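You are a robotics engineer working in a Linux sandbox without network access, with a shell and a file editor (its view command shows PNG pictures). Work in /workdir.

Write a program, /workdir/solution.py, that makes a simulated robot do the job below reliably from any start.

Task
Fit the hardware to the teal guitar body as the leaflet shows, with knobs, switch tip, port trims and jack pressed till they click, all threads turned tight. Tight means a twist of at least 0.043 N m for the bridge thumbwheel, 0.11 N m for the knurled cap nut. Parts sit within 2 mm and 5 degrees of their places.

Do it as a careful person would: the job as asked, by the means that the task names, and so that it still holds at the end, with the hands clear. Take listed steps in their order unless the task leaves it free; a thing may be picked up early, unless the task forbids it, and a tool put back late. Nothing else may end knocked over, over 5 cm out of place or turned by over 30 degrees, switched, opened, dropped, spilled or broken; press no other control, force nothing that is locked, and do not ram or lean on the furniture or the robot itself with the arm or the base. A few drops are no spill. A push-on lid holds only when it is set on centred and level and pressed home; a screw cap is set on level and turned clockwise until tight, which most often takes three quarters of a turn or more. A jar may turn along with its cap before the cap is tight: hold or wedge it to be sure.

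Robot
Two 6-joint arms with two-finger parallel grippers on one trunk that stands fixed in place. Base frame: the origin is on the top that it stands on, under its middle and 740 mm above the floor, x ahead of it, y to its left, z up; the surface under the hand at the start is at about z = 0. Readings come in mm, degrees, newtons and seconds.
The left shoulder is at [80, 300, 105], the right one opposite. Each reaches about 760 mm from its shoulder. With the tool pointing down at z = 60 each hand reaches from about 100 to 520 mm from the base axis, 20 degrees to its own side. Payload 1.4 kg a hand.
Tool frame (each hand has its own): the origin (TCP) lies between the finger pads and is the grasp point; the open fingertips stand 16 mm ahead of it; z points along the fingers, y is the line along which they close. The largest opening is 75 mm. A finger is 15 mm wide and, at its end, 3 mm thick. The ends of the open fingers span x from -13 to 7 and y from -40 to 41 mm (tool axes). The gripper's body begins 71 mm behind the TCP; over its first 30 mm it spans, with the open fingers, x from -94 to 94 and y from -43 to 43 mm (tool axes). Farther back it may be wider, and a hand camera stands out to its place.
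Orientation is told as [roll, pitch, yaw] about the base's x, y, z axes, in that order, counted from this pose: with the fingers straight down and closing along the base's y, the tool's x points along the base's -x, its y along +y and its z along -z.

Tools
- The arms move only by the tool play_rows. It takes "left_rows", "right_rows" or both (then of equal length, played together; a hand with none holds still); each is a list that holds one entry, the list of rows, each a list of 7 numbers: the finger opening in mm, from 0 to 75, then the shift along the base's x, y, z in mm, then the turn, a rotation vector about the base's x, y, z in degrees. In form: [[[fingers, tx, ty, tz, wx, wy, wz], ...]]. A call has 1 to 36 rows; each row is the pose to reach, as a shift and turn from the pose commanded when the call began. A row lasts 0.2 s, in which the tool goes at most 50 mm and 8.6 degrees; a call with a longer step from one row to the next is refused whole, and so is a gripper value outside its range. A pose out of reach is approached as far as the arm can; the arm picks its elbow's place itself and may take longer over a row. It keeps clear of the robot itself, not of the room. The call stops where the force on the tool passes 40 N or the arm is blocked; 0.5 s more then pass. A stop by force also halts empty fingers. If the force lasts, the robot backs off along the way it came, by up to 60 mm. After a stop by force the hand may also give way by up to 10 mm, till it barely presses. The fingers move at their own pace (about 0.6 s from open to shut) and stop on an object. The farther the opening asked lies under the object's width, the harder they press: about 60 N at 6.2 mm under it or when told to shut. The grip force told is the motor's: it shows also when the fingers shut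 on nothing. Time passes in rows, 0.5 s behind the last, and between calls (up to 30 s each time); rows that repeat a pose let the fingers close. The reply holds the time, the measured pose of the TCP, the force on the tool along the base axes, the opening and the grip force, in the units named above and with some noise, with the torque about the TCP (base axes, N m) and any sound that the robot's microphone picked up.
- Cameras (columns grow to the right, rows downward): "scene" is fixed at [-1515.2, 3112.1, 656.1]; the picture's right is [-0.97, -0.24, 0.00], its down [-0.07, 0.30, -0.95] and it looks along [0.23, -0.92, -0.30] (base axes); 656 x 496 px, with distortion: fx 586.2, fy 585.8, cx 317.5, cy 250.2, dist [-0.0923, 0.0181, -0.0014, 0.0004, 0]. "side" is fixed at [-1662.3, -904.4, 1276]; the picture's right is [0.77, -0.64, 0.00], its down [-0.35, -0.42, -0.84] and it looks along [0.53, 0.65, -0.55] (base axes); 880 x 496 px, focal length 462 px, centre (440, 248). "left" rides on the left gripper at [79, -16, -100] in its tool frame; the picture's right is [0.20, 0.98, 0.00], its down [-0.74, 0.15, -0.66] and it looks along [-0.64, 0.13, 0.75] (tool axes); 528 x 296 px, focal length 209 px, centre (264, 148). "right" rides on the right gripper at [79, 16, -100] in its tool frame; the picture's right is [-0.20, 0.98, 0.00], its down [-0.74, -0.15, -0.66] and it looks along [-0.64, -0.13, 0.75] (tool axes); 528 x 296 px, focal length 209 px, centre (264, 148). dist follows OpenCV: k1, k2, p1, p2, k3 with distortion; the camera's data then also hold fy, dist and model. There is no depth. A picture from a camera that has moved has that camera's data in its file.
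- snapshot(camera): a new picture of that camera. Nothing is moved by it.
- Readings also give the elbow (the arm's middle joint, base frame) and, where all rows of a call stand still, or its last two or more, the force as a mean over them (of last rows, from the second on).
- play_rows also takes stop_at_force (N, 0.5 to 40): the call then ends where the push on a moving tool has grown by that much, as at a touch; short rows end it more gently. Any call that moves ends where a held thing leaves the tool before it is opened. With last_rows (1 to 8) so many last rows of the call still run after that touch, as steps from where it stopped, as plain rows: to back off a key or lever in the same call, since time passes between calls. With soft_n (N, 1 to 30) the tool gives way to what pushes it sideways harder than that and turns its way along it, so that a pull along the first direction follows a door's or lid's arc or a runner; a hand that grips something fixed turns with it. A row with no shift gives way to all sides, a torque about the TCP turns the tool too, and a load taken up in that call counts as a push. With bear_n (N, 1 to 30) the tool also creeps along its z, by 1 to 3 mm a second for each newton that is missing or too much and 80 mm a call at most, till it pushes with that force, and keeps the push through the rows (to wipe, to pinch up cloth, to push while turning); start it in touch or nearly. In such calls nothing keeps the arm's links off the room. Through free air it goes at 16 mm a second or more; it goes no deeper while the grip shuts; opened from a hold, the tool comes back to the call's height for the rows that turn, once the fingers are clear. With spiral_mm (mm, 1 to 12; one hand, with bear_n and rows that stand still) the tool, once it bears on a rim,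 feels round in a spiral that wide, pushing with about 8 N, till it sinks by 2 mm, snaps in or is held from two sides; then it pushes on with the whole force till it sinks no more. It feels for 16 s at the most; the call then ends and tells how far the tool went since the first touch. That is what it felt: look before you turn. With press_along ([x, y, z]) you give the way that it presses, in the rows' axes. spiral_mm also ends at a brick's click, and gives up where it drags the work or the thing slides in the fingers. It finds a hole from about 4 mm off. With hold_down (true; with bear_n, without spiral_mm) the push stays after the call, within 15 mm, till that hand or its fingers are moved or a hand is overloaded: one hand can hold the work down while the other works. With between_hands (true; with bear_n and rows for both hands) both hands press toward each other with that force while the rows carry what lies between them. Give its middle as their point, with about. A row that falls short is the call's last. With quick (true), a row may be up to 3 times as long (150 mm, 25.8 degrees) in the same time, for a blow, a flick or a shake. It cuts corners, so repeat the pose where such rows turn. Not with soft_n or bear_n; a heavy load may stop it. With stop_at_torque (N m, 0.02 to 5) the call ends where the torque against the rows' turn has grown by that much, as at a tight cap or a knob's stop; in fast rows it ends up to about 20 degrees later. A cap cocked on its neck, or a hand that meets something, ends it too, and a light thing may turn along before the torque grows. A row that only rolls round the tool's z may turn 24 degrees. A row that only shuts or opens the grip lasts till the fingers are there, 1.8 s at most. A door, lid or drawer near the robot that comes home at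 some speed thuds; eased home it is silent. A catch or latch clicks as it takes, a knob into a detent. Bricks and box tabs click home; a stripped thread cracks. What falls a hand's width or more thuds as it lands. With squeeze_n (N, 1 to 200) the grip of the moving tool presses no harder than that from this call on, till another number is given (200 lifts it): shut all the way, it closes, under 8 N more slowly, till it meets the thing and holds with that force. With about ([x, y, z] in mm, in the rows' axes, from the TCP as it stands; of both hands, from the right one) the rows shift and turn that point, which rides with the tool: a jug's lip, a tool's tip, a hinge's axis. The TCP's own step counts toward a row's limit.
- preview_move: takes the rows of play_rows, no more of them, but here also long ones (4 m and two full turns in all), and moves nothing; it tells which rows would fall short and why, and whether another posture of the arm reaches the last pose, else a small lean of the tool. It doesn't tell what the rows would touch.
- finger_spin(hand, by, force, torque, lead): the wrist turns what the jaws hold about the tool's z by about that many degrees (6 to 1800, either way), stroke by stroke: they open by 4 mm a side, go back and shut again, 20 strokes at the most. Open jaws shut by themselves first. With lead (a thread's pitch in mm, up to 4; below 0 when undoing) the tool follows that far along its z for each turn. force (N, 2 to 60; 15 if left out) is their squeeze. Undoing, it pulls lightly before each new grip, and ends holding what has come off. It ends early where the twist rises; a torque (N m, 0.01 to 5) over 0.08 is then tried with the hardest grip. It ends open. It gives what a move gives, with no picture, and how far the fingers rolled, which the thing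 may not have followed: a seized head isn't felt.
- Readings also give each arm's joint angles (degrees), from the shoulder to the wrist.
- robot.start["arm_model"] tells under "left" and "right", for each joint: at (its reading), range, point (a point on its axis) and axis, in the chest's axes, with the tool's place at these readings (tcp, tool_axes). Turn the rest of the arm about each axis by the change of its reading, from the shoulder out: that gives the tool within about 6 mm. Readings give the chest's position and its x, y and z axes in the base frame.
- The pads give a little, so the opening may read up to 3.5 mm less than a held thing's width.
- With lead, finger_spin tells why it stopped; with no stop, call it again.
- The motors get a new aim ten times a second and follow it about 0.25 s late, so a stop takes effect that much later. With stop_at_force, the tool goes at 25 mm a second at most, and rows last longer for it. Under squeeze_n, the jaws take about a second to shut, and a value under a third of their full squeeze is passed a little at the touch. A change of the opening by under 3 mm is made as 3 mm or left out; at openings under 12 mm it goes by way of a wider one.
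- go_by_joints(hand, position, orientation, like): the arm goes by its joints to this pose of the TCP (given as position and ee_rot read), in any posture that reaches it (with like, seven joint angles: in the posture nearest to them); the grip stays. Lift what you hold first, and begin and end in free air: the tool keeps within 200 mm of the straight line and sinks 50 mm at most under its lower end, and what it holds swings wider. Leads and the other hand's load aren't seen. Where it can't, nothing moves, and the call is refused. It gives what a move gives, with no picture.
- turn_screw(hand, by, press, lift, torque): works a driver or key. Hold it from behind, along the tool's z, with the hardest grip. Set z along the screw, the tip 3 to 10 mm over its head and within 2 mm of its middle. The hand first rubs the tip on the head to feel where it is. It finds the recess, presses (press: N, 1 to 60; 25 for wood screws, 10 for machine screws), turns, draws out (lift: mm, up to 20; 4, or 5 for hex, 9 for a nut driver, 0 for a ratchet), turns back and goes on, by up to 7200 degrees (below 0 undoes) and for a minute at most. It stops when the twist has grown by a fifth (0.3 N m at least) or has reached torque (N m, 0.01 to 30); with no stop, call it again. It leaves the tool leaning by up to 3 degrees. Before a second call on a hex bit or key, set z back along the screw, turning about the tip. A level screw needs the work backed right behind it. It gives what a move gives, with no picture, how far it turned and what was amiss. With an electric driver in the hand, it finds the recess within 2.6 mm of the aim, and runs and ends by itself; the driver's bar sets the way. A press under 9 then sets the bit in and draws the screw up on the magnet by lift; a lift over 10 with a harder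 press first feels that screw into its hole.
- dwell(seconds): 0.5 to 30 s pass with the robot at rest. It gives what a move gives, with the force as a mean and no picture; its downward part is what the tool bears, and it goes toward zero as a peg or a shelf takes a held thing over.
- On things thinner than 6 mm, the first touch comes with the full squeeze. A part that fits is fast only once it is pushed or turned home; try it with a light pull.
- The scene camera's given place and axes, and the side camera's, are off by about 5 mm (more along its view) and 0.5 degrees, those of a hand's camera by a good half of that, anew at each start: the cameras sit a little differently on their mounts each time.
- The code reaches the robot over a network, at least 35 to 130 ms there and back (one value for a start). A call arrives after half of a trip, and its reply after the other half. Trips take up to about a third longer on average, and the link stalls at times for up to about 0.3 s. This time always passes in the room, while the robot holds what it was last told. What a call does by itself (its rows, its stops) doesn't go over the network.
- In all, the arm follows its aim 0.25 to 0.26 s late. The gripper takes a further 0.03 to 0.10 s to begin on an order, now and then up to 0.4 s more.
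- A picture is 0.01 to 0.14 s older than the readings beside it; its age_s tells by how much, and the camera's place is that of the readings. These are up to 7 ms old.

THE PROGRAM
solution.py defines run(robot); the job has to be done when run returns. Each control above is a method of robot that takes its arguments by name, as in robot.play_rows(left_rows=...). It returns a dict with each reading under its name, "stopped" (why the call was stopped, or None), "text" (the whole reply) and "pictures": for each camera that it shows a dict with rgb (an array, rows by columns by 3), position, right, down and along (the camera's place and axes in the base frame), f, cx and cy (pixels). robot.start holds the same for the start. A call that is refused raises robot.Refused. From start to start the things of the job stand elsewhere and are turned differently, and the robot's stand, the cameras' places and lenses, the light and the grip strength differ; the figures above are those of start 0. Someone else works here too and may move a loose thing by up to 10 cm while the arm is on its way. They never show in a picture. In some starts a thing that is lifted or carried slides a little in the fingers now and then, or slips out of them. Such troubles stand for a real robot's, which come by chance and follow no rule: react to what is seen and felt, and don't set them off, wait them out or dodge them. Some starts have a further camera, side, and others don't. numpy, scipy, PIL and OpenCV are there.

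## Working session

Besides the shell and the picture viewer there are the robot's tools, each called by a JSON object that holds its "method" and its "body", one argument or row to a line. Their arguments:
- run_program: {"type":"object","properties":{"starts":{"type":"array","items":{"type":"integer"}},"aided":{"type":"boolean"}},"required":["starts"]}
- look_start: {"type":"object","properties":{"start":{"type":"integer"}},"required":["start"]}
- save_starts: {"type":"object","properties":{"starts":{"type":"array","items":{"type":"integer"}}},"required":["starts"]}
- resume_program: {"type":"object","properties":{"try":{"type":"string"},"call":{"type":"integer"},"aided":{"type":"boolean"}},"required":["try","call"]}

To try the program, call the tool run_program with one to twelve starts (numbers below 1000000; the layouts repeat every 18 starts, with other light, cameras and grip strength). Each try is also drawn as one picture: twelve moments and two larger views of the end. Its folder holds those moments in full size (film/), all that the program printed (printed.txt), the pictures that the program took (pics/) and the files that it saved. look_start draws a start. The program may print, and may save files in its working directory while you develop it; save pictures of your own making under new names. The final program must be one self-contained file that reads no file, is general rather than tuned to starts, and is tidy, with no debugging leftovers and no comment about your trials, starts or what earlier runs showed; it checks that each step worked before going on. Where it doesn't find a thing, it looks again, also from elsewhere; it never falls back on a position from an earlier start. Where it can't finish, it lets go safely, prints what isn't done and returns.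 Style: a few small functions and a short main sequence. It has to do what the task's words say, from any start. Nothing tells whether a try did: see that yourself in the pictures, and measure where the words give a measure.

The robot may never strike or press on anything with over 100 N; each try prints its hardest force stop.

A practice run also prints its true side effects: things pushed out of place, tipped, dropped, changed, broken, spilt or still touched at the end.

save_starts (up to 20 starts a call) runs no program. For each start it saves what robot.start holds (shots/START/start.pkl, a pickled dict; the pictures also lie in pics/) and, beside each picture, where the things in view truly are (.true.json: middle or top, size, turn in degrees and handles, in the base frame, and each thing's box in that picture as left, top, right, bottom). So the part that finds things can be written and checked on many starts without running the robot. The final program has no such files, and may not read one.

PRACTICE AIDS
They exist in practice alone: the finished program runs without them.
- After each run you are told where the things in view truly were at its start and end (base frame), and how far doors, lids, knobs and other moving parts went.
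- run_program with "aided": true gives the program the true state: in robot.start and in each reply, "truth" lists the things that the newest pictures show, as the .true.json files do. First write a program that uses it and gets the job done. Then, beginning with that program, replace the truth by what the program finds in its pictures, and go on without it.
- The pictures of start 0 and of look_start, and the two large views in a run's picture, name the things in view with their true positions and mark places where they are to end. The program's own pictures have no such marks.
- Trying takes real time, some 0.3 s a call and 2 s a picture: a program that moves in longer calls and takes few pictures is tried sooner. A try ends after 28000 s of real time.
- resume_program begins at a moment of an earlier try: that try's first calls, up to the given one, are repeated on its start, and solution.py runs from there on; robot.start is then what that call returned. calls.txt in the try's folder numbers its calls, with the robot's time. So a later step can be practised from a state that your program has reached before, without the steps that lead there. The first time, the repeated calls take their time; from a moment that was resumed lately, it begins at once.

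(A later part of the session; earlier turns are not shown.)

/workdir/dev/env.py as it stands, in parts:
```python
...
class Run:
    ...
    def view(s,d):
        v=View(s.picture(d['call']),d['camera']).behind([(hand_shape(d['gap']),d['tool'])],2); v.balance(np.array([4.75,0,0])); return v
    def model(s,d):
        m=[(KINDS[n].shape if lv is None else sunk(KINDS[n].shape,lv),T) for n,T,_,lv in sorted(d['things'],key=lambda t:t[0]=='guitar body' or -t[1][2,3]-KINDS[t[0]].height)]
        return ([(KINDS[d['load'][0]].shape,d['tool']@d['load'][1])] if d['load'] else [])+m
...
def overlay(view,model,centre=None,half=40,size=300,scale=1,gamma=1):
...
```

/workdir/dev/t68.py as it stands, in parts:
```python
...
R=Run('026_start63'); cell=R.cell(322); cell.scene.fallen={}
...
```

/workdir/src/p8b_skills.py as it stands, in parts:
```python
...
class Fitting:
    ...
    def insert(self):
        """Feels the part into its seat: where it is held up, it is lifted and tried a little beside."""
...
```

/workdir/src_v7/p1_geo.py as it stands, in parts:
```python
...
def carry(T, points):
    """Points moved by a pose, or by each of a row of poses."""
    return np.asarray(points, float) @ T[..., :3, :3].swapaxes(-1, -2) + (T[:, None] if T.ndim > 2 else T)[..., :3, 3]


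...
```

```bash
cd /workdir; cat dev/lg.py dev/st.py; python3 dev/st.py 029 try 2>&1 | cut -c1-220 | head -40
```

```text
import sys,glob,re
d=sorted(glob.glob(f'/workdir/runs/{sys.argv[1]}'))[0]; a=int(sys.argv[2]) if len(sys.argv)>2 else -1; b=int(sys.argv[3]) if len(sys.argv)>3 else 10**9
skip=sys.argv[4].split(',') if len(sys.argv)>4 else ['cand','sight','fingers','look','unmatched']
for l in open(d+'/log.txt'):
    l=re.sub(r'(\| )?head pan, tilt: \[.*?\]( \|)?|; the commanded pose.*','',l); w=l.split()
    if w[1:]==['TEXT','play_rows']: continue
    if w and w[0].isdigit():
        if not a<=int(w[0])<=b or (len(w)>1 and w[1] in skip): continue
    print(l.rstrip()[:260])
"""st.py RUNPREFIX: stats of tries, probes, inspects, strokes"""
import sys,glob,re,collections
import numpy as np
ds=sorted(glob.glob(f'/workdir/runs/{sys.argv[1]}_start*'),key=lambda d:int(d.split('start')[-1]))
what=sys.argv[2:] or ['try']
nums=lambda s:[float(x) for x in re.findall(r'-?\d+\.?\d*',s)]
tries=collections.defaultdict(list); probes=collections.defaultdict(list); insp=collections.defaultdict(list)
for d in ds:
    s=d.split('start')[-1]
    for l in open(d+'/log.txt'):
        m=re.match(r'(\d+) (TRY|PROBE|INSPECT) ([a-z ]+?) (-?\d.*)',l)
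        if not m: continue
        c,tag,k,v=m[1],m[2],m[3],nums(m[4])
        if tag=='TRY':
            if v[0]==0: tries[k].append([s,c,1])
            else: tries[k][-1][2]=int(v[0])+1
        if tag=='PROBE': probes[k].append(v[0])
        if tag=='INSPECT': insp[k].append((s,c,v[0],v[1],v[2]))
if 'try' in what:
    for k in tries: print('%-16s'%k,' '.join(str(n) if n<4 else f'{n}(s{s}:{c})' for s,c,n in tries[k]))
if 'probe' in what:
    for k in probes: print('%-16s'%k,' '.join('%.1f'%n for n in probes[k]))
if 'insp' in what:
    for k in insp: print('%-16s'%k,' '.join('%.2f/%.1f'%(a,h)+('' if a>0.3 and h<2 else f'(s{s}:{c})') for s,c,a,n,h in insp[k]))
black pickup     1 1 1 1 1 2 1 1 2 1 1 1
silver pickup    18(s102:162) 18(s102:369) 1 1 1 2 1 2 1 1 1 2 1 1
pickup ring      1 1 1 1 1 1 1 1 1 1 1 18(s107:283) 1 1 1 1 1 1 1 1 1 1 1 1 1
tailpiece        1 1 18(s104:297) 1 1 1 1 1 1 1 1 1
cap nut          1 1 1 1 1 1 1 5(s105:519) 1 1 1 1 1 1 1 1 1 1 1 1 1 1 1 1
thumbwheel       1 1 1 1 1 1 1 1 1 1 1 1 1 1 3 1 1 1 1 1 1 1 1 1
bridge           1 1 1 1 1 1 1 1 1 1 2 1
control panel    1 1 1 1 1 1 1 2 1 1 1 1 12(s113:1002) 1
switch tip       1 1 1 3 1 1 1 1 1 1 1 11(s113:1365)
knob             1 1 1 1 1 1 1 1 1 1 1 1 1 1 17(s105:1114) 18(s105:1353) 1 1 1 1 2 2 1 1 1 1 2 1 1 1 1 1 1 1 1 1 1 1 1 2 2 1 1 1 2 1 1
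jack             1 1 1 18(s105:1583) 1 1 1 2 18(s109:1170) 1 9(s110:1234) 2 1 18(s113:1775) 18(s113:1976) 4(s113:2200)
large port trim  1 18(s103:1196) 1 1 3 1 1 1 1 1 1 1 1
small port trim  1 1 1 1 1 1 18(s105:1944) 1 1 1 1 1 1 1 2 3 18(s109:1651) 1 1 1 1 1 1 1 1 2
```

```bash
cd /workdir; grep "PLAN silver\|PROBE silver\|TRY silver\|WIGGLE\|SLIP" runs/029_start102/log.txt | awk '$1<711' | cut -c1-150 | head -60
```

```text
132 PLAN silver pickup right 129.0 True 34.0 34.0 [269.2 -833.6 0.09] 51 0.00 0.00
144 SLIP 0.36 0.49 [4.01 -0.09 -6.81 0.00 -0.12 0.00]
155 PROBE silver pickup -0.37 [0.85 -0.13 -0.51] [0.23 -4.01 9.63 -0.12 -0.35 0.07] [-1.00 0.80 7.70]
162 TRY silver pickup 0 [0.00 0.00] [3.05 -0.62 9.62 -0.27 -0.60 0.07] 9.96 [-1.50 -0.70 10.1]
169 TRY silver pickup 1 [-1.00 0.31] [1.00 0.21 9.82 -0.24 -0.54 0.14] 9.96 [-4.00 0.90 8.00]
176 TRY silver pickup 2 [-1.33 0.24] [0.66 -0.55 10.1 -0.20 -0.46 -0.15] 9.96 [0.90 0.40 5.00]
181 TRY silver pickup 3 [-1.74 0.42] [0.27 -0.79 10.2 -0.21 -0.38 -0.17] 9.96 [-1.00 -0.10 1.10]
193 TRY silver pickup 4 [-1.84 0.59] [2.27 0.92 9.46 0.08 -1.09 0.13] 9.96 [-0.70 1.00 5.20]
205 TRY silver pickup 5 [-1.91 0.44] [-0.00 -0.34 10.0 -0.14 -0.66 0.14] 9.96 [-1.30 -0.20 8.70]
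217 PROBE silver pickup -0.33 [0.86 -0.13 -0.50] [4.03 -4.21 9.67 -0.22 -0.86 0.25] [-1.70 0.00 8.50]
229 TRY silver pickup 6 [-1.62 0.67] [0.57 -0.60 9.98 -0.20 -1.15 0.05] 9.96 [-2.60 0.40 11.4]
238 TRY silver pickup 7 [-1.93 0.83] [1.81 -0.25 10.0 -0.06 -0.96 -0.15] 9.96 [-1.10 0.00 2.90]
245 TRY silver pickup 8 [-1.99 0.90] [0.62 0.21 10.2 -0.22 -0.99 0.37] 9.96 [-1.90 1.20 2.30]
255 TRY silver pickup 9 [-2.04 0.90] [3.20 0.67 9.93 -0.06 -1.05 -0.28] 9.96 [-1.50 -0.70 3.60]
267 TRY silver pickup 10 [-2.07 0.88] [2.05 0.12 9.95 -0.13 -1.00 0.05] 9.96 [-1.50 0.70 2.60]
277 TRY silver pickup 11 [-2.10 0.89] [2.28 0.54 9.76 -0.13 -1.24 0.09] 9.96 [-0.40 0.30 5.70]
290 PROBE silver pickup -0.02 [0.85 -0.13 -0.50] [3.34 -5.72 9.98 0.05 -0.79 -0.09] [0.00 0.40 1.90]
299 TRY silver pickup 12 [-2.12 0.87] [0.05 0.67 10.4 -0.32 -0.72 0.10] 10.00 [-0.80 0.70 2.50]
305 TRY silver pickup 13 [-2.39 0.89] [0.39 -0.14 10.5 -0.24 -0.74 0.01] 10.00 [0.10 0.00 2.50]
310 TRY silver pickup 14 [-2.41 0.93] [0.06 0.05 10.5 -0.23 -0.76 -0.02] 10.00 [-0.80 0.70 2.40]
317 TRY silver pickup 15 [-2.67 0.99] [-0.05 0.03 10.6 -0.25 -0.65 0.11] 10.00 [0.90 0.30 0.00]
322 TRY silver pickup 16 [-2.69 1.01] [-1.28 0.31 10.8 -0.18 -0.42 0.09] 10.00 [-0.50 0.50 0.40]
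329 TRY silver pickup 17 [-2.67 1.02] [0.31 0.11 10.5 -0.24 -0.74 0.13] 10.00 [-2.00 -0.40 2.90]
338 PLAN silver pickup right 0.00 True 0.00 0.00 [169.0 -429.8 0.00] 51 0.00 0.00
358 PROBE silver pickup 0.60 [0.49 -0.11 -0.86] [-0.42 -4.43 10.6 -0.12 -0.09 0.13] [2.90 -1.10 5.20]
369 TRY silver pickup 0 [0.00 0.00] [-0.75 1.14 9.71 0.23 0.08 -0.09] 10.0 [2.40 -0.40 7.50]
382 TRY silver pickup 1 [0.38 -0.57] [-1.03 -0.80 9.51 0.02 -0.13 0.11] 10.0 [3.20 0.30 6.40]
394 TRY silver pickup 2 [0.72 -0.30] [-0.67 -0.52 9.56 0.06 0.02 -0.05] 10.0 [2.60 -0.70 5.90]
404 SLIP 0.24 0.54 [0.88 0.18 -0.49 0.02 -8.72 0.07]
404 TRY silver pickup 3 [1.13 -0.23] [0.77 -0.06 5.80 -0.17 -8.38 -0.14] 10.0 [-0.40 -0.20 7.80]
408 WIGGLE 3 5.99 5.24 [0.46 -0.09 5.24 -0.27 -8.75 -0.16]
412 WIGGLE 5 5.32 5.42 [-0.15 -0.32 5.42 -0.88 -8.58 -0.14]
424 PROBE silver pickup 1.70 [0.36 -0.11 -0.93] [-0.52 -3.50 11.7 -0.01 -0.12 -0.01] [5.10 -1.70 5.00]
432 TRY silver pickup 4 [0.00 0.00] [-0.84 0.52 9.27 -0.15 -0.10 0.03] 10.1 [4.20 -1.90 5.00]
444 TRY silver pickup 5 [0.42 -0.26] [-1.02 -0.21 7.76 0.00 0.21 -0.28] 10.1 [-1.60 1.40 5.80]
448 WIGGLE 3 8.04 7.60 [-2.01 -0.14 7.60 -0.04 0.06 -0.62]
452 WIGGLE 5 7.78 7.49 [-3.11 -0.36 7.49 0.04 0.40 -0.36]
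459 PROBE silver pickup 1.43 [0.35 -0.11 -0.93] [-1.80 -4.20 11.4 0.08 0.38 -0.08] [0.20 0.00 2.90]
463 SLIP 0.37 0.49 [1.69 0.33 -2.23 0.08 -3.81 -0.08]
470 TRY silver pickup 6 [0.65 -0.13] [0.65 -0.24 10.8 -0.04 0.21 -0.27] 10.1 [4.20 -0.50 6.60]
481 PROBE silver pickup 1.39 [0.29 -0.11 -0.95] [-1.92 -4.76 11.4 -0.24 0.38 -0.20] [2.30 0.00 2.40]
493 TRY silver pickup 7 [0.00 0.00] [-1.12 0.30 8.95 -0.11 -0.25 -0.17] 10.1 [0.00 0.80 5.40]
502 TRY silver pickup 8 [0.56 -0.15] [-1.30 -0.54 9.37 -0.06 -0.09 0.28] 10.1 [2.80 -0.50 5.00]
513 TRY silver pickup 9 [0.99 0.03] [0.28 0.21 8.82 0.02 -0.10 -0.01] 10.1 [3.30 -0.90 7.80]
523 TRY silver pickup 10 [0.92 -0.02] [0.21 -0.03 8.82 -0.08 -0.25 0.04] 10.1 [3.90 0.00 4.80]
531 TRY silver pickup 11 [0.64 0.03] [0.93 -0.20 8.81 0.01 -0.03 0.03] 10.1 [3.20 -1.50 5.00]
542 PROBE silver pickup 0.35 [0.29 -0.10 -0.95] [-3.07 -5.27 10.4 0.01 0.73 0.10] [3.10 -0.80 4.70]
555 TRY silver pickup 12 [0.36 0.11] [-0.67 0.39 7.49 0.12 -0.13 0.10] 10.0 [3.50 -0.50 8.90]
559 WIGGLE 3 7.74 7.27 [-3.77 -0.07 7.27 0.11 0.36 -0.50]
563 WIGGLE 5 7.68 7.40 [-5.23 -0.39 7.40 0.09 0.79 -0.18]
576 TRY silver pickup 13 [0.61 -0.24] [1.51 0.11 7.42 -0.03 0.04 0.14] 10.0 [2.40 -0.50 3.30]
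580 WIGGLE 3 7.61 7.23 [-0.23 -0.35 7.23 0.14 -0.02 -0.38]
584 WIGGLE 5 7.51 7.50 [-1.50 -0.29 7.50 0.07 0.53 -0.36]
593 TRY silver pickup 14 [0.42 -0.28] [-0.64 -0.14 7.01 0.06 -0.13 0.03] 10.0 [5.60 -1.30 7.10]
597 WIGGLE 3 7.25 7.28 [-2.81 -0.24 7.28 0.13 0.16 0.21]
601 WIGGLE 5 7.69 7.30 [-4.07 -0.41 7.30 -0.25 0.60 0.34]
613 TRY silver pickup 15 [0.49 -0.30] [-0.31 -0.41 7.29 0.07 -0.11 -0.32] 10.0 [2.50 -0.30 3.10]
617 WIGGLE 3 7.48 7.38 [-1.42 -0.19 7.38 0.14 0.28 -0.56]
621 WIGGLE 5 7.48 7.21 [0.93 -0.30 7.21 0.01 0.00 -0.52]
634 TRY silver pickup 16 [0.67 0.45] [-0.18 -0.06 7.04 0.06 -0.13 0.03] 10.0 [5.40 -0.90 4.70]
```

```bash
cd /workdir; cat dev/env.py dev/crops.py; cat dev/pv.py | head -40; diff <(cat src_v6/p*.py) <(cat src/p*.py) | grep -c '^[<>]'; diff src_v6/p3_vision.py src/p3_vision.py; diff src_v6/p4_gauge.py src/p4_gauge.py; diff src_v6/p6_arm.py src/p6_arm.py
```

```text
"""offline environment: execs the sources with the dev wrapper"""
import sys,glob,pickle,os,time
sys.path.insert(0,'/workdir/dev')
for _f in sorted(glob.glob('/workdir/src/p*.py')): exec(compile(open(_f).read(),_f,'exec'))
RESUME_FILE,RESUME_CALL=None,0
exec(compile(open('/workdir/dev/wrap.py').read(),'/workdir/dev/wrap.py','exec'))
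from util import mont
import builtins
np.set_printoptions(precision=2,suppress=True,linewidth=220)
KINDS={k.name:k for k in list(globals().values()) if isinstance(k,Kind)}
TXT=_TXT
def rundir(run): return sorted(glob.glob(f'/workdir/runs/{run}*' if '_' not in run else f'/workdir/runs/{run}'))[0]
class Run:
    def __init__(s,run):
        s.dir=rundir(run); s.base,s.log,s.dumps=pickle.load(open(s.dir+'/log.pkl','rb'))
    def reply(s,call): return s.log[call-s.base][2]
    def picture(s,call,cam=None):
        r=s.reply(call); cam=cam or list(r['pictures'])[0]; p=dict(r['pictures'][cam])
        if not hasattr(s,'files'):
            fs=sorted(glob.glob(f'{s.dir}/pics/*_left.png')+glob.glob(f'{s.dir}/pics/*_right.png'),key=lambda f:int(os.path.basename(f).split('_')[0]))
            s.files=dict(zip([i+s.base for i,l in enumerate(s.log) if l[0]=='snapshot'][::-1],fs[::-1]))
        f=[s.files.get(call,f'{s.dir}/pics/000_{cam}.png')]
        p['rgb']=np.ascontiguousarray(cv2.imread(f[0])[:,:,::-1]); return p
    def dump(s,call): return [d for d in s.dumps if d['call']==call][-1]
    def view(s,d):
        v=View(s.picture(d['call']),d['camera']).behind([(hand_shape(d['gap']),d['tool'])],2); v.balance(np.array([4.75,0,0])); return v
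    def model(s,d):
        m=[(KINDS[n].shape if lv is None else sunk(KINDS[n].shape,lv),T) for n,T,_,lv in sorted(d['things'],key=lambda t:t[0]=='guitar body' or -t[1][2,3]-KINDS[t[0]].height)]
        return ([(KINDS[d['load'][0]].shape,d['tool']@d['load'][1])] if d['load'] else [])+m
    def cell(s,call=None):
        f=sorted(glob.glob(s.dir+'/ck*.pkl'))[-1] if call is None else f'{s.dir}/ck{call:04d}.pkl'
        return restore(f,None)
class Fake:
    """ideal kinematic robot; pictures from a given run's start"""
    class Refused(Exception): pass
    def __init__(s,start): s.start=start; s.r=dict(start)
    def play_rows(s,**k):
        for h in SHOULDERS:
            if h+'_rows' in k:
                T0=read_pose(s.r,h); last=T0; assert len(k[h+'_rows'][0])<=36
                for row in k[h+'_rows'][0]:
                    T=stepped(T0,np.array(row[1:])); d=step_to(last,T); last=T
                    assert norm(d[:3])<50 and norm(d[3:])<8.6,d
                s.r=dict(s.r); s.r[h+'_position']=T[:3,3]; s.r[h+'_ee_rot']=Rotation.from_matrix((T@inv(DOWN))[:3,:3]).as_euler('xyz',degrees=True); s.r[h+'_finger_gap']=row[0]
        s.r['stopped']=None; return s.r
    def snapshot(s,camera): return s.start
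class Replay:
    class Refused(Exception): pass
    def __init__(s,R,at=None):
        s.R=R; s.i=R.base if at is None else at
        s.start=dict(R.reply(s.i)); s.start['pictures']={c:R.picture(s.i,c) for c in s.start['pictures'] if c in SHOULDERS}
        _STATE['base']=s.i; _LOG[:]=[None]
    def __getattr__(s,name):
        def call(**k):
            s.i+=1; _LOG.append(None)
            if s.i-s.R.base>=len(s.R.log): raise EOFError
            n,kk,r=s.R.log[s.i-s.R.base]; assert n==name,(s.i,n,name)
            r=dict(r); r['pictures']={c:s.R.picture(s.i,c) for c in r['pictures']}; return r
        return call
def overlay(view,model,centre=None,half=40,size=300,scale=1,gamma=1):
    im=(255*(np.clip(view.rgb,0,255)/255)**gamma).astype(np.uint8)
    if centre is None: x0,y0,x1,y1=0,0,im.shape[1],im.shape[0]
    else:
        c=view.project(np.array(centre,float)); hp=max(int(half*view.f/max(view.depth(centre),30)),6); scale=size/(2*hp)
        x0,y0=int(c[0])-hp,int(c[1])-hp;x1,y1=x0+2*hp,y0+2*hp
    M=np.array([[scale,0,-(x0-0.5)*scale-0.5],[0,scale,-(y0-0.5)*scale-0.5]])
    out=cv2.warpAffine(im,M,(int(round((x1-x0)*scale)),int(round((y1-y0)*scale))),flags=cv2.INTER_CUBIC)
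    if model:
        P,px,N,t=view.edges(model,spacing=max(5/scale,0.8))
        for (u,v),tt in zip(px,t): cv2.circle(out,(int((u-x0)*scale*8-4),int((v-y0)*scale*8-4)),5,[(255,0,255),(255,0,0),(0,255,0),(0,128,255),(255,255,0),(0,255,255)][tt],-1,cv2.LINE_AA,3)
    return out
SHORT={'open black pickup':'black pickup','covered silver pickup':'silver pickup','pickup ring':'pickup ring','gold bridge':'bridge','silver tailpiece':'tailpiece','control panel':'control panel','black knob':'knob','bridge thumbwheel':'thumbwheel','knurled cap nut':'cap nut','amber switch tip':'switch tip','jack socket':'jack','large port trim':'large port trim','small port trim':'small port trim','teal guitar body':'guitar body','peg board':'peg board'}
def truth_of(R,upto=10**9):
    out=[]
    for i,(n,k,r) in enumerate(R.log[:upto]):
        for t in r.get('truth') or []:
            if t['name'] in SHORT and 'centre' in t and not any(u['k']==SHORT[t['name']] and norm(np.subtract(u['centre'],t['centre']))<6 for u in out): out.append(dict(t,k=SHORT[t['name']]))
    return out
def reprocess(R,upto=10**9,each=None):
    rp=Replay(R); cell=Cell(rp); TXT.clear()
    for i,(n,k,r) in enumerate(R.log[:upto]):
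        if n=='play_rows':
            for a in cell.arms:
                if a.name+'_rows' in k:
                    T0=a.reading
                    for row in k[a.name+'_rows'][0][:-2]: a.went_by(solve_joints(inv(a.gauge.shoulder)@stepped(T0,np.array(row[1:]))))
                    a.take(r)
        if n=='snapshot':
            a=[a for a in cell.arms if a.name==k['camera']][0]; rp.i=i-1; _LOG[:]=[None]*i
            v,seen=cell.look(a)
            if each: each(i,cell,a,v)
    return cell
def compare(cell,truth):
    P=[];Q=[];out=[]
    def mid(t): return carry(t.pose,(8,-10.5,0) if t.kind is BODY else (0,0,t.kind.height/2))[:2]
    for t in cell.scene.things:
        c=[u for u in truth if u['k']==t.kind.name and norm(mid(t)-u['centre'][:2])<45]
        if c: u=min(c,key=lambda u:norm(mid(t)-u['centre'][:2])); P.append(mid(t));Q.append(u['centre'][:2]);out.append(u)
        else: print('   FALSE',t.kind.name,mid(t))
    print('   missing',[(u['k'],u['centre'][:2]) for u in truth if not any(u is o for o in out)])
    P,Q=np.array(P),np.array(Q); A=cv2.estimateAffinePartial2D(P,Q,method=cv2.LMEDS)[0]; s=np.hypot(A[0,0],A[0,1]); e=norm(P@A[:,:2].T+A[:,2]-Q)
    print('   found',len(P),'of',len(truth),'shift',(Q-P).mean(0),'scale %.4f yaw %.2f'%(s,np.degrees(np.arctan2(A[1,0],A[0,0]))),'err med %.1f max %.1f'%(np.median(e),e.max()),out[e.argmax()]['k'])
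__all__=[k for k in globals() if not k.startswith("__")]
def replay_from(run,ck,hook=None):
    """restores a checkpoint and replays the logged replies through resumed()-like code"""
    R=Run(run); rp=Replay(R,ck); cell=restore(f'{R.dir}/ck{ck:04d}.pkl',rp); _STATE['base']=ck; _LOG[:]=[None]
    return R,rp,cell
__all__=[k for k in globals() if not k.startswith("__")]
import sys; sys.path.insert(0,'/workdir/dev')
from util import *
TG={'006_start2':{'tail':[383,272,6],'knob':[387,498,9],'large':[432,438,8],'black':[283,-317,12],'jack':[246,-416,10],'ring':[330,-474,4],'wheel':[379,-372,23]},
'006_start9':{'bridge':[233,401,6],'panel':[358,415,18],'small':[501,348,8],'silver':[291,-142,12],'ring':[366,-254,4],'jack':[452,-267,10],'tip':[316,-328,28]}}
def aim(p,X,half,n=300,cam=None):
    t,R=cam or cam_of(p); z=np.array(X,float)-t; d=np.linalg.norm(z); z/=d; x=np.cross(z,[0,0,1.]);x/=np.linalg.norm(x);y=np.cross(z,x)
    s=np.linspace(-half,half,n); uv,_=proj(p,np.array(X)+s[None,:,None]*x+s[:,None,None]*y,(t,R)); uv=(uv-.5).astype(np.float32)
    return cv2.remap(p['rgb'],uv[...,0],uv[...,1],cv2.INTER_CUBIC)
def sheet(items,path,n=270):
    ims=[];lab=[]
    for run,tag,half in items:
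        L=load(run); k=[(i,p) for i,c,p in pics(L) if L[i][1].get('tag')==tag][:7]
        for i,p in k: ims.append(aim(p,TG[run][tag],half,n));lab.append(f'{tag} {i}')
        for _ in range(7-len(k)): ims.append(ims[-1]*0);lab.append('')
    mont(ims,7,path,1,lab)
if __name__=='__main__':
    a,b='006_start2','006_start9'
    sheet([(a,'knob',28),(a,'large',35),(b,'small',30),(a,'jack',30),(b,'jack',30)],'/workdir/tmp/a.png')
    sheet([(a,'black',52),(b,'silver',52),(a,'ring',60),(a,'tail',62),(b,'bridge',55)],'/workdir/tmp/b.png')
"""pv.py RUN calls [width]: plain pictures"""
import sys; sys.path.insert(0,'/workdir/dev')
from env import *
R=Run(sys.argv[1]); w=int(sys.argv[3]) if len(sys.argv)>3 else 528; ims=[]
for c in map(int,sys.argv[2].split(',')):
    im=cv2.resize(R.picture(c)['rgb'],None,fx=w/528,fy=w/528,interpolation=cv2.INTER_CUBIC); cv2.putText(im,str(c),(4,20),0,0.7,(255,0,255),2); ims.append(im)
cols=max(1,1600//w); ims+=[ims[0]*0]*(-len(ims)%min(cols,len(ims)))
cv2.imwrite('/workdir/tmp/v.png',np.vstack([np.hstack(ims[k:k+cols]) for k in range(0,len(ims),cols)])[:,:,::-1])
464
5c5
< BENCH_HUE, TEAL_HUE = np.array([0.22, -0.19]), np.array([-0.48, -0.04])
---
> BENCH_HUE, TEAL_HUE, WOOD_HUE = np.array([(0.22, -0.19), (-0.48, -0.04), (0.2, -0.27)])
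132,136c132,136
<     def stands_out(self, model):
<         """How much less of the bare bench shows in a model's place than in a band around it."""
<         inside, hidden = self.shadow(model, 0) > 0, self.hidden > 0
<         band = self.shadow(model, 5) > self.shadow(model, 2)
<         return self.bare[band & ~hidden].sum() / max((band & ~hidden).sum(), 1) - self.bare[inside].sum() / max(inside.sum(), 1)
---
>     def stands_out(self, model, plain):
>         """How much less of a plain ground shows in a model's place than in a band around it."""
>         inside = self.shadow(model, 0) > self.hidden
>         band = self.shadow(model, 5) > self.shadow(model, 2) | self.hidden
>         return plain[band].sum() / max(band.sum(), 1) - plain[inside].sum() / max(inside.sum(), 1)
139a140,142
> 
>     def wood(self):
>         return (norm(self.colour[..., 1:] - WOOD_HUE) < 0.11) & (self.colour[..., 0] < 0.8)
```

```bash
cd /workdir; for a in "104 tailpiece 280 500" "105 knob 1090 1200" "105 jack 1560 1660" "105 small 1920 2010" "109 jack 1150 1240" "109 small 1630 1700" "103 large 1170 1260" "107 pickup 260 350" ; do set -- $a; echo "== $a"; grep "PLAN $2\|PROBE $2\|TRY $2\|WIGGLE\|SLIP" runs/029_start$1/log.txt | awk -v a=$3 -v b=$4 '$1>=a-25 && $1<b' | cut -c1-130 | head -9; done
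```

```text
== 104 tailpiece 280 500
261 SLIP 0.48 0.59 [0.91 0.34 -0.01 -0.60 2.29 -0.25]
265 PLAN tailpiece left 1.18 True 0.00 0.00 [336.4 314.5 0.00] 31 0.00 0.00
289 PROBE tailpiece -0.95 [0.53 0.11 -0.84] [-0.50 -3.77 15.8 -0.08 -0.07 -0.14] [4.10 -0.60 9.90]
297 TRY tailpiece 0 [0.00 0.00] [-0.41 0.41 16.8 -0.17 0.08 0.13] 16.7 [5.20 -2.20 8.00]
306 TRY tailpiece 1 [0.45 -0.16] [0.58 -0.25 16.6 -0.29 -0.33 -0.08] 16.7 [3.60 0.10 8.70]
315 TRY tailpiece 2 [0.09 -0.11] [-1.22 0.05 16.8 -0.04 0.16 -0.09] 16.7 [3.00 -0.40 5.80]
321 TRY tailpiece 3 [0.39 -0.12] [-0.20 0.06 16.8 0.02 -0.25 -0.11] 16.7 [4.10 -1.30 8.10]
328 TRY tailpiece 4 [0.68 -0.09] [0.58 -0.27 16.7 0.05 -0.14 0.12] 16.7 [4.10 -1.10 8.40]
337 TRY tailpiece 5 [0.18 -0.38] [-0.75 -0.10 16.7 -0.04 -0.01 0.09] 16.7 [3.10 -2.30 9.30]
== 105 knob 1090 1200
1074 TRY knob 0 [0.00 0.00] [0.17 -1.00 1.06 0.06 0.06 0.09] 12.4 [1.80 0.50 10.7]
1082 PLAN knob left 56.3 True 20.0 20.0 [448.8 674.6 0.11] 32 0.00 0.01
1104 PROBE knob 1.08 [-0.10 -0.26 -0.96] [4.49 -0.94 13.5 0.60 -0.58 -0.25] [-2.50 0.00 7.90]
1114 TRY knob 0 [0.00 0.00] [1.09 0.67 12.5 0.53 -0.18 0.17] 12.4 [-0.40 -1.80 5.50]
1124 TRY knob 1 [-0.55 -0.33] [0.54 0.33 12.4 0.49 -0.23 -0.15] 12.4 [-0.60 -1.90 6.30]
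1131 TRY knob 2 [-0.86 -0.65] [0.23 0.54 12.4 0.39 -0.65 -0.23] 12.4 [-2.10 -1.90 9.10]
1141 TRY knob 3 [-0.96 -0.84] [-0.49 -0.31 12.4 0.31 0.12 -0.03] 12.4 [0.20 -3.90 5.60]
1148 TRY knob 4 [-0.89 -0.82] [0.27 -0.31 12.4 0.35 -0.39 -0.41] 12.4 [-0.50 -1.20 7.30]
1159 TRY knob 5 [-1.16 -0.66] [0.06 0.29 12.6 0.78 -0.42 0.05] 12.4 [-1.20 -2.00 7.00]
== 105 jack 1560 1660
1551 PLAN jack left 118.5 True 39.0 41.5 [286.1 -9.98 7.22] 35 80.5 0.00
1571 PROBE jack 2.45 [-0.10 -0.15 -0.98] [-4.24 -2.71 23.4 -1.49 0.79 0.52] [0.00 0.50 4.10]
1583 TRY jack 0 [0.00 0.00] [0.57 -1.54 21.1 -0.93 0.17 0.65] 21.1 [0.10 1.60 3.80]
1591 TRY jack 1 [-0.28 0.77] [-1.24 -1.52 21.3 -0.92 0.37 0.00] 21.1 [0.20 0.20 3.00]
1600 TRY jack 2 [0.13 1.18] [0.23 -0.55 21.0 -0.60 0.11 0.43] 21.1 [0.90 0.70 2.10]
1607 TRY jack 3 [-0.03 1.55] [-0.70 -0.54 21.2 -0.62 0.29 0.09] 21.1 [-0.10 0.30 4.50]
1618 TRY jack 4 [0.09 1.68] [-1.15 -0.33 21.1 -0.99 0.33 0.46] 21.1 [0.20 -0.30 2.80]
1625 TRY jack 5 [0.26 1.77] [-0.20 0.26 21.2 -0.39 0.19 0.36] 21.1 [0.20 0.90 2.70]
1637 PROBE jack 0.47 [-0.09 -0.14 -0.99] [-3.69 -2.64 21.5 -1.17 0.27 0.39] [-0.10 1.60 4.40]
== 105 small 1920 2010
1911 PLAN small port trim left 8.46 True 0.00 0.00 [303.2 450.8 0.07] 44 0.00 0.00
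1933 PROBE small port trim -0.24 [-0.25 0.48 -0.84] [-5.31 -1.56 11.8 -0.41 -0.05 0.08] [1.80 0.30 4.70]
1944 TRY small port trim 0 [0.00 0.00] [-0.13 0.42 11.8 -0.08 -0.10 0.16] 12.0 [3.20 0.90 5.50]
1954 TRY small port trim 1 [0.18 -0.43] [-0.98 -0.89 11.8 0.13 0.22 -0.20] 12.0 [0.40 0.80 6.60]
1965 TRY small port trim 2 [0.54 -0.21] [0.93 0.20 11.7 -0.38 -0.17 0.28] 12.0 [2.90 1.10 5.80]
1976 TRY small port trim 3 [0.34 -0.32] [0.13 -0.65 11.7 0.02 -0.14 -0.11] 12.0 [3.60 1.00 6.10]
1988 TRY small port trim 4 [0.22 -0.01] [-0.86 0.69 11.4 -0.33 0.13 0.15] 12.0 [2.80 0.60 7.40]
1997 TRY small port trim 5 [0.37 -0.13] [0.67 -0.14 11.7 0.03 -0.08 0.07] 12.0 [1.90 0.90 7.00]
2007 PROBE small port trim -0.06 [-0.25 0.49 -0.84] [-4.31 -1.77 11.9 -0.04 -0.13 0.09] [3.30 0.80 6.40]
== 109 jack 1150 1240
1134 PLAN jack right 161.9 True 47.0 33.5 [557.3 -418.0 7.20] 35 80.5 0.00
1158 PROBE jack 0.84 [0.04 0.09 -1.00] [-1.95 -4.80 21.8 -0.04 -0.35 0.32] [-0.30 0.80 3.00]
1170 TRY jack 0 [0.00 0.00] [0.35 0.27 20.5 -0.18 -0.58 0.31] 21.0 [-0.10 1.40 3.20]
1177 TRY jack 1 [-0.17 -0.14] [0.42 -0.86 20.3 -0.42 -0.32 0.08] 21.0 [-2.60 1.10 3.90]
1188 TRY jack 2 [-0.51 0.31] [-0.01 -0.84 20.4 -0.55 -0.62 0.43] 21.0 [-1.00 1.50 4.30]
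1195 TRY jack 3 [-0.55 0.56] [0.02 -0.29 20.4 -0.06 -0.32 0.18] 21.0 [-0.80 1.10 3.70]
1205 TRY jack 4 [-0.79 0.81] [0.35 -0.03 20.5 -0.11 -0.54 0.20] 21.0 [-1.10 -0.30 3.50]
1214 TRY jack 5 [-1.11 1.03] [0.03 -0.54 20.4 -0.30 -0.48 0.17] 21.0 [0.60 0.20 2.00]
1229 PROBE jack -6.11 [0.04 0.09 -1.00] [-0.32 -3.00 14.9 0.11 -0.51 -0.28] [0.10 0.00 1.00]
== 109 small 1630 1700
1615 PLAN small port trim right 6.93 True 0.00 0.00 [167.0 72.3 0.00] 44 0.00 0.00
1642 PROBE small port trim -1.83 [-0.29 0.44 -0.85] [-2.98 -3.36 10.2 -0.20 -0.34 0.11] [2.90 2.60 7.10]
1651 TRY small port trim 0 [0.00 0.00] [0.32 0.54 12.1 -0.34 -0.27 0.21] 11.9 [1.20 2.20 7.00]
1658 TRY small port trim 1 [-0.16 -0.27] [-0.21 -0.65 12.0 0.31 -0.16 -0.36] 11.9 [1.60 2.10 7.00]
1668 TRY small port trim 2 [-0.09 -0.05] [-1.19 -0.80 11.9 -0.09 -0.08 0.21] 11.9 [3.10 2.00 7.00]
1679 TRY small port trim 3 [0.21 0.15] [-0.27 0.09 12.0 0.12 -0.31 -0.08] 11.9 [-2.80 -0.80 7.30]
1691 TRY small port trim 4 [0.74 -0.15] [1.10 -0.35 12.0 -0.09 -0.31 0.22] 11.9 [3.30 2.00 7.50]
== 103 large 1170 1260
1163 PLAN large port trim right 3.87 True 0.00 0.00 [275.1 -73.5 0.00] 52 0.00 0.00
1189 PROBE large port trim -1.80 [-0.03 0.52 -0.85] [-4.00 -1.47 10.2 0.11 -0.36 -0.10] [0.90 0.30 5.20]
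1196 TRY large port trim 0 [0.00 0.00] [-0.72 -0.65 11.4 -0.18 0.08 -0.11] 11.9 [2.90 0.60 5.00]
1208 TRY large port trim 1 [0.36 0.32] [0.45 0.92 11.3 0.12 -0.55 0.10] 11.9 [2.10 0.60 6.40]
1219 TRY large port trim 2 [0.21 0.02] [-0.48 -0.12 11.2 -0.20 0.16 0.07] 11.9 [1.30 0.40 5.40]
1225 TRY large port trim 3 [0.58 0.06] [-0.38 -0.25 11.2 -0.20 -0.05 0.07] 11.9 [2.00 0.80 6.60]
1231 TRY large port trim 4 [0.70 0.12] [-0.15 -0.37 11.1 -0.34 -0.02 0.11] 11.9 [2.20 0.80 7.10]
1242 TRY large port trim 5 [0.76 0.43] [0.59 0.04 11.3 0.07 0.02 -0.12] 11.9 [1.80 0.70 4.40]
1251 PROBE large port trim 0.32 [-0.03 0.51 -0.86] [-5.19 -1.06 12.3 -0.48 -0.14 0.15] [0.50 -0.60 3.60]
== 107 pickup 260 350
243 TRY pickup ring 0 [0.00 0.00] [0.84 0.22 0.11 -0.23 -0.14 0.14] 13.1 [2.00 -1.30 9.50]
247 PLAN pickup ring right 29.0 True 14.0 14.0 [320.8 -167.4 0.04] 59 0.00 0.00
272 PROBE pickup ring 0.50 [0.73 -0.13 -0.67] [0.36 -4.78 12.5 0.45 -0.17 -0.10] [3.00 3.00 6.00]
283 TRY pickup ring 0 [0.00 0.00] [-0.59 -0.70 12.3 -0.23 -0.13 0.17] 12.0 [2.50 2.40 5.50]
295 TRY pickup ring 1 [0.30 0.35] [0.52 -1.06 12.3 -0.11 0.05 0.16] 12.0 [0.20 -1.10 3.80]
307 TRY pickup ring 2 [0.13 0.70] [-0.59 0.04 12.2 0.19 -0.14 -0.10] 12.0 [0.70 1.30 6.70]
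318 TRY pickup ring 3 [0.52 0.64] [0.05 1.24 12.0 0.50 -0.22 -0.16] 12.0 [2.00 2.20 6.20]
325 TRY pickup ring 4 [0.56 0.38] [0.21 0.02 12.3 -0.08 -0.08 0.17] 12.0 [2.20 3.30 4.90]
333 TRY pickup ring 5 [0.57 0.36] [0.10 -0.11 12.2 -0.05 -0.08 0.08] 12.0 [1.90 3.00 7.50]
```

```bash
cd /workdir; diff src_v6/p8b_skills.py src/p8b_skills.py | head -150; diff runs/026_start57/solution.py <(cat src_v6/p*.py) | head -40
```

```text
48a49
>     cell.scene.remove([thing] if thing.rest else [])
58c59
<     """Brings the empty hand to just above a thing; stance is the tool's pose on it, in the thing's frame."""
---
>     """Brings the empty hand to just above a thing, and gives two views of it; stance is the tool's pose in the thing's frame."""
65c66
<     _, seen = cell.look(arm)
---
>     view, seen = cell.look(arm)
71c72
<     if thing.rest and min(arm.clearances(cell.terrain(arm), arm.gauge.joints_for(thing.pose @ stance), gap - 4)[:2]) < -2.5:
---
>     if thing.rest and min(arm.clearances(cell.terrain(arm, thing), arm.gauge.joints_for(thing.pose @ stance), gap - 4)[:2]) < -2.5:
74c75
<     focus(cell, arm, thing, thing.pose[:3, 3])
---
>     close_view = focus(cell, arm, thing, thing.pose[:3, 3])
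75a77,92
>     return view, close_view
> 
> 
> def check_side_up(thing, views):
>     """A fallen bar or pickup looks much the same either way up, but for the relief along its top."""
>     kind, level, relief = thing.kind, thing.pose @ inv(thing.rest.pose), 0
>     for view, x in product(views, (9.5, -9.5) if kind in (BLACK, SILVER) else (0,)):
>         lines = grid((x - 2, x, x + 2), np.linspace(-0.68, 0.68, 60) * kind.radius, [kind.height - 1])
>         pixels = view.project(carry(level, lines)).reshape(3, 60, 2)
>         profile = np.where(view.shows(pixels).all(0), sample(view.colour, pixels)[..., 0].mean(0), np.nan)
>         relief = np.nanmax([relief, *abs(profile[4:] - 2 * profile[2:-2] + profile[:-4])])
>     note('RELIEF', thing.kind.name, tilt_of(thing.rest.pose), relief)  # dev
>     right, wrong = [UPRIGHTS[kind], FLIPPED[kind]][::1 if relief > 0.2 else -1]
>     if thing.rest is wrong:
>         thing.offset, thing.rest, thing.upset = inv(thing.place.pose) @ level @ right.pose, right, True
>         raise Trouble(f'the {kind.name} lies the other way up')
87c104,106
<     approach(cell, arm, thing, stance, plan.gap)
---
>     views = approach(cell, arm, thing, stance, plan.gap)
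>     if thing.kind in cell.fallen and thing.kind in FLIPPED:
>         check_side_up(thing, views)
100c119
< def release(arm):
---
> def release(arm, by=9):
102c121
<     arm.grip(opened(load.width, 9), squeeze_n=200)
---
>     arm.grip(opened(load.width, by), squeeze_n=200)
106,107c125,127
<     rest = arm.load.rest
<     cell.travel(arm, arm.above(arm.gauge.joints_for(target @ inv(arm.load.hold)), 40))
---
>     """Puts the held part on the bench; where it is not to lie level there, it is let topple and the hand draws back."""
>     rest, tool = arm.load.rest, target @ inv(arm.load.hold)
>     cell.travel(arm, arm.above(arm.gauge.joints_for(tool), 40))
109,114c129,140
<     arm.check(arm.reach(flat(z=4) @ target @ inv(arm.load.hold)))
<     arm.rise(arm.push(12) - 1)
<     level = arm.part @ inv(rest.pose)
<     note('put down', level[:3, 3], tilt_of(level), arm.force)  # dev
<     release(arm)
<     cell.scene.things += things_at(rest, flat(*level[:2, 3], 0, yaw_of(level)))
---
>     if tilt_of(target @ inv(rest.pose)) < 12:
>         arm.check(arm.reach(flat(z=4) @ target @ inv(arm.load.hold)))
>         arm.rise(arm.push(14) - 1)
>         level = arm.part @ inv(rest.pose)
>         cell.scene.things += things_at(rest, flat(*level[:2, 3], 0, yaw_of(level)))
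>         release(arm)
>     else:
>         arm.check(arm.reach(flat(z=2) @ tool, 8))
>         release(arm, 75)
>         with suppress(Trouble):
>             arm.reach(flat(z=8) @ tool @ flat(z=-45), 8)
>     note('put down', target[:3, 3], tilt_of(target), arm.force)  # dev
135a162
>     """Frees the hands after a mishap, and notes a part that has slipped out."""
137a165
>         load = arm.load
138a167,180
>         if load and cell.scene.lacking(load.kind):
>             cell.fallen.add(load.kind)
> 
> 
> def shove(cell, thing):
>     """Pushes a part that the fingers cannot get around into the open."""
>     arm, tool, shift = plan_shove(cell, thing)
>     stance = inv(thing.pose) @ tool
>     approach(cell, arm, thing, stance, 0)
>     arm.check(arm.reach(thing.pose @ stance, 5))
>     cell.scene.remove([thing])
>     for share in (1, 0.9):
>         arm.check(arm.reach(pose(share * shift) @ thing.pose @ stance, 5))
>     arm.lift(50)
164a207
>     mishaps = 0
167c210
<         if not stranded:
---
>         if not stranded or mishaps == 3:
172c215
<             note('PLAN', 'rake', plan.arm.name, plan.cost, plan.direct, 180 - tilt_of(plan.target @ inv(plan.load.hold)), plan.thing.pose[:2, 3], plan.target[:3, 3])  # dev
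---
>             note('PLAN', 'pickup ring', plan.arm.name, plan.cost, plan.direct, 180 - tilt_of(plan.target @ inv(plan.load.hold)), plan.thing.pose[:2, 3], plan.target[:3, 3])  # dev
178a222
>             mishaps += 1
332c376
<                 if seat.inside <= self.to_go < seat.entry - 3 and not self.clicked:
---
>                 if seat.inside <= self.to_go < seat.entry - 2.3 and not self.clicked:
341a386,392
>     def mount(self):
>         """Notes the part as a thing on the body."""
>         kind = self.seat.kind
>         self.thing = Thing(kind, self.host.place, inv(self.host.place.pose) @ self.goal, None, seated(kind, self.goal))
>         self.cell.scene.things.append(self.thing)
>         self.cell.fitted[self.seat] = self
> 
343,346d393
<         """Leaves the part in its seat, as a thing on the body."""
<         kind, level = self.seat.kind, BODY_TOP - self.goal[2, 3]
<         self.thing = Thing(kind, self.host.place, inv(self.host.place.pose) @ self.goal, None,
<                            sunk(kind.shape, level) if level > 0 else kind.shape)
348,349c395
<         self.cell.scene.things.append(self.thing)
<         self.cell.fitted[self.seat] = self.thing
---
>         self.mount()
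430,439c476,499
< def fetch(cell, seat, host, lost):
<     """Plans the next move of a part for a seat; where none is known, it is sought, first where it was lost."""
<     for _ in range(2):
<         cell.search(seat.kind, lost)
<         goals, loose = turned(flat(z=seat.release) @ host.pose @ seat.offset, seat.kind.turns), cell.scene.loose(seat.kind)
<         plan = min((plan_move(cell, [thing for thing in loose if thing.rest is rest], goals, seat.entry - seat.release + 16)
<                     for rest in dict.fromkeys(thing.rest for thing in loose)), key=lambda plan: plan.cost)
<         note('PLAN', seat.kind.name, plan.arm.name, plan.cost, plan.direct, 180 - tilt_of(plan.thing.pose @ plan.stance), 180 - tilt_of(plan.target @ inv(plan.load.hold)), plan.thing.pose[:2, 3], plan.gap)  # dev
<         if plan.cost < NO_WAY:
<             return plan
---
> def adopt(cell, seat, host):
>     """Mounts a part that has fallen into its seat; tells whether there is one."""
>     for thing in cell.scene.loose(seat.kind):
>         miss = step_to(host.pose @ seat.offset, thing.pose)
>         if norm(miss[:2]) < 3 and abs(miss[2]) < seat.inside + 2 and tilt_of(thing.pose) < 5:
>             cell.scene.remove([thing])
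>             seat.fitting(cell, min(cell.arms, key=lambda arm: arm in cell.parked), seat, host, seat.offset).mount()
>     return seat in cell.fitted
> 
1828c1828
<             note('PLAN', 'pickup ring', plan.arm.name, plan.cost, plan.direct, 180 - tilt_of(plan.target @ inv(plan.load.hold)), plan.thing.pose[:2, 3], plan.target[:3, 3])  # dev
---
>             note('PLAN', 'rake', plan.arm.name, plan.cost, plan.direct, 180 - tilt_of(plan.target @ inv(plan.load.hold)), plan.thing.pose[:2, 3], plan.target[:3, 3])  # dev
2168,2297d2167
< 
< 
< def trial(robot):
<     cell = Cell(robot)
<     cell.survey()
<     checkpoint(cell, 'survey')
<     resumed(cell)
< 
< 
< def resumed(cell):
<     if not cell.fitted: gather(cell)
<     for k, seat in enumerate(SEATS):
<         if seat in cell.fitted or seat.host and seat.host not in cell.fitted: continue
<         try:
<             if not fit_part(cell, seat): print('unconfirmed', seat.kind.name)
<         except Trouble as t:
<             print('FAILED', t)
<             for arm in cell.arms:
<                 if arm.load:
<                     arm.lift(40); cell.park(arm); release(arm)
<         checkpoint(cell, seat.kind.name)
<     arm = cell.arms[0]
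<     for _ in range(2): cell.look_at(arm, near(cell.body.pose, 130))
<     for arm in cell.arms: cell.park(arm)
< 
< RESUME_FILE, RESUME_CALL = None, 0
< 
< 
< # ======== development wrapper
< import pickle as _pk, time as _time, os as _os, traceback as _tb, zlib as _zl
< _LOG, _TXT, _DUMPS, _T0 = [], [], [], _time.time()
< _STATE = dict(base=0, resume=RESUME_FILE)
< 
< 
< def _fmt(v):
```

```bash
cd /workdir; cat > dev/ov.py <<'EOF'
"""ov.py run:call:half ... : raw and overlaid crops about the held part"""
import sys; sys.path.insert(0,'/workdir/dev')
from env import *
ims=[]; runs={}
for a in sys.argv[1:]:
    r,c,half=a.split(':'); R=runs.setdefault(r,None) or Run(r); runs[r]=R
    d=[d for d in R.dumps if d['call']<=int(c)][-1]; v=R.view(d); m=R.model(d)
    centre=(d['tool']@d['load'][1])[:3,3] if d['load'] else carry(d['tool'],(0,0,30))
    for mm in (None,m):
        im=overlay(v,mm,centre,float(half),390,gamma=0.75); im=cv2.resize(im,(390,390)); cv2.putText(im,f"{r[-3:]} {d['call']}",(4,20),0,0.6,(255,0,255),2); ims.append(im)
ims+=[ims[0]*0]*(-len(ims)%4)
cv2.imwrite('/workdir/tmp/v.png',np.vstack([np.hstack(ims[k:k+4]) for k in range(0,len(ims),4)])[:,:,::-1])
EOF
python3 dev/ov.py 029_start104:297:65 029_start105:1114:30 029_start105:1944:35 029_start103:1196:35 029_start109:1651:35 029_start107:283:65
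```

```text
(no output)
```

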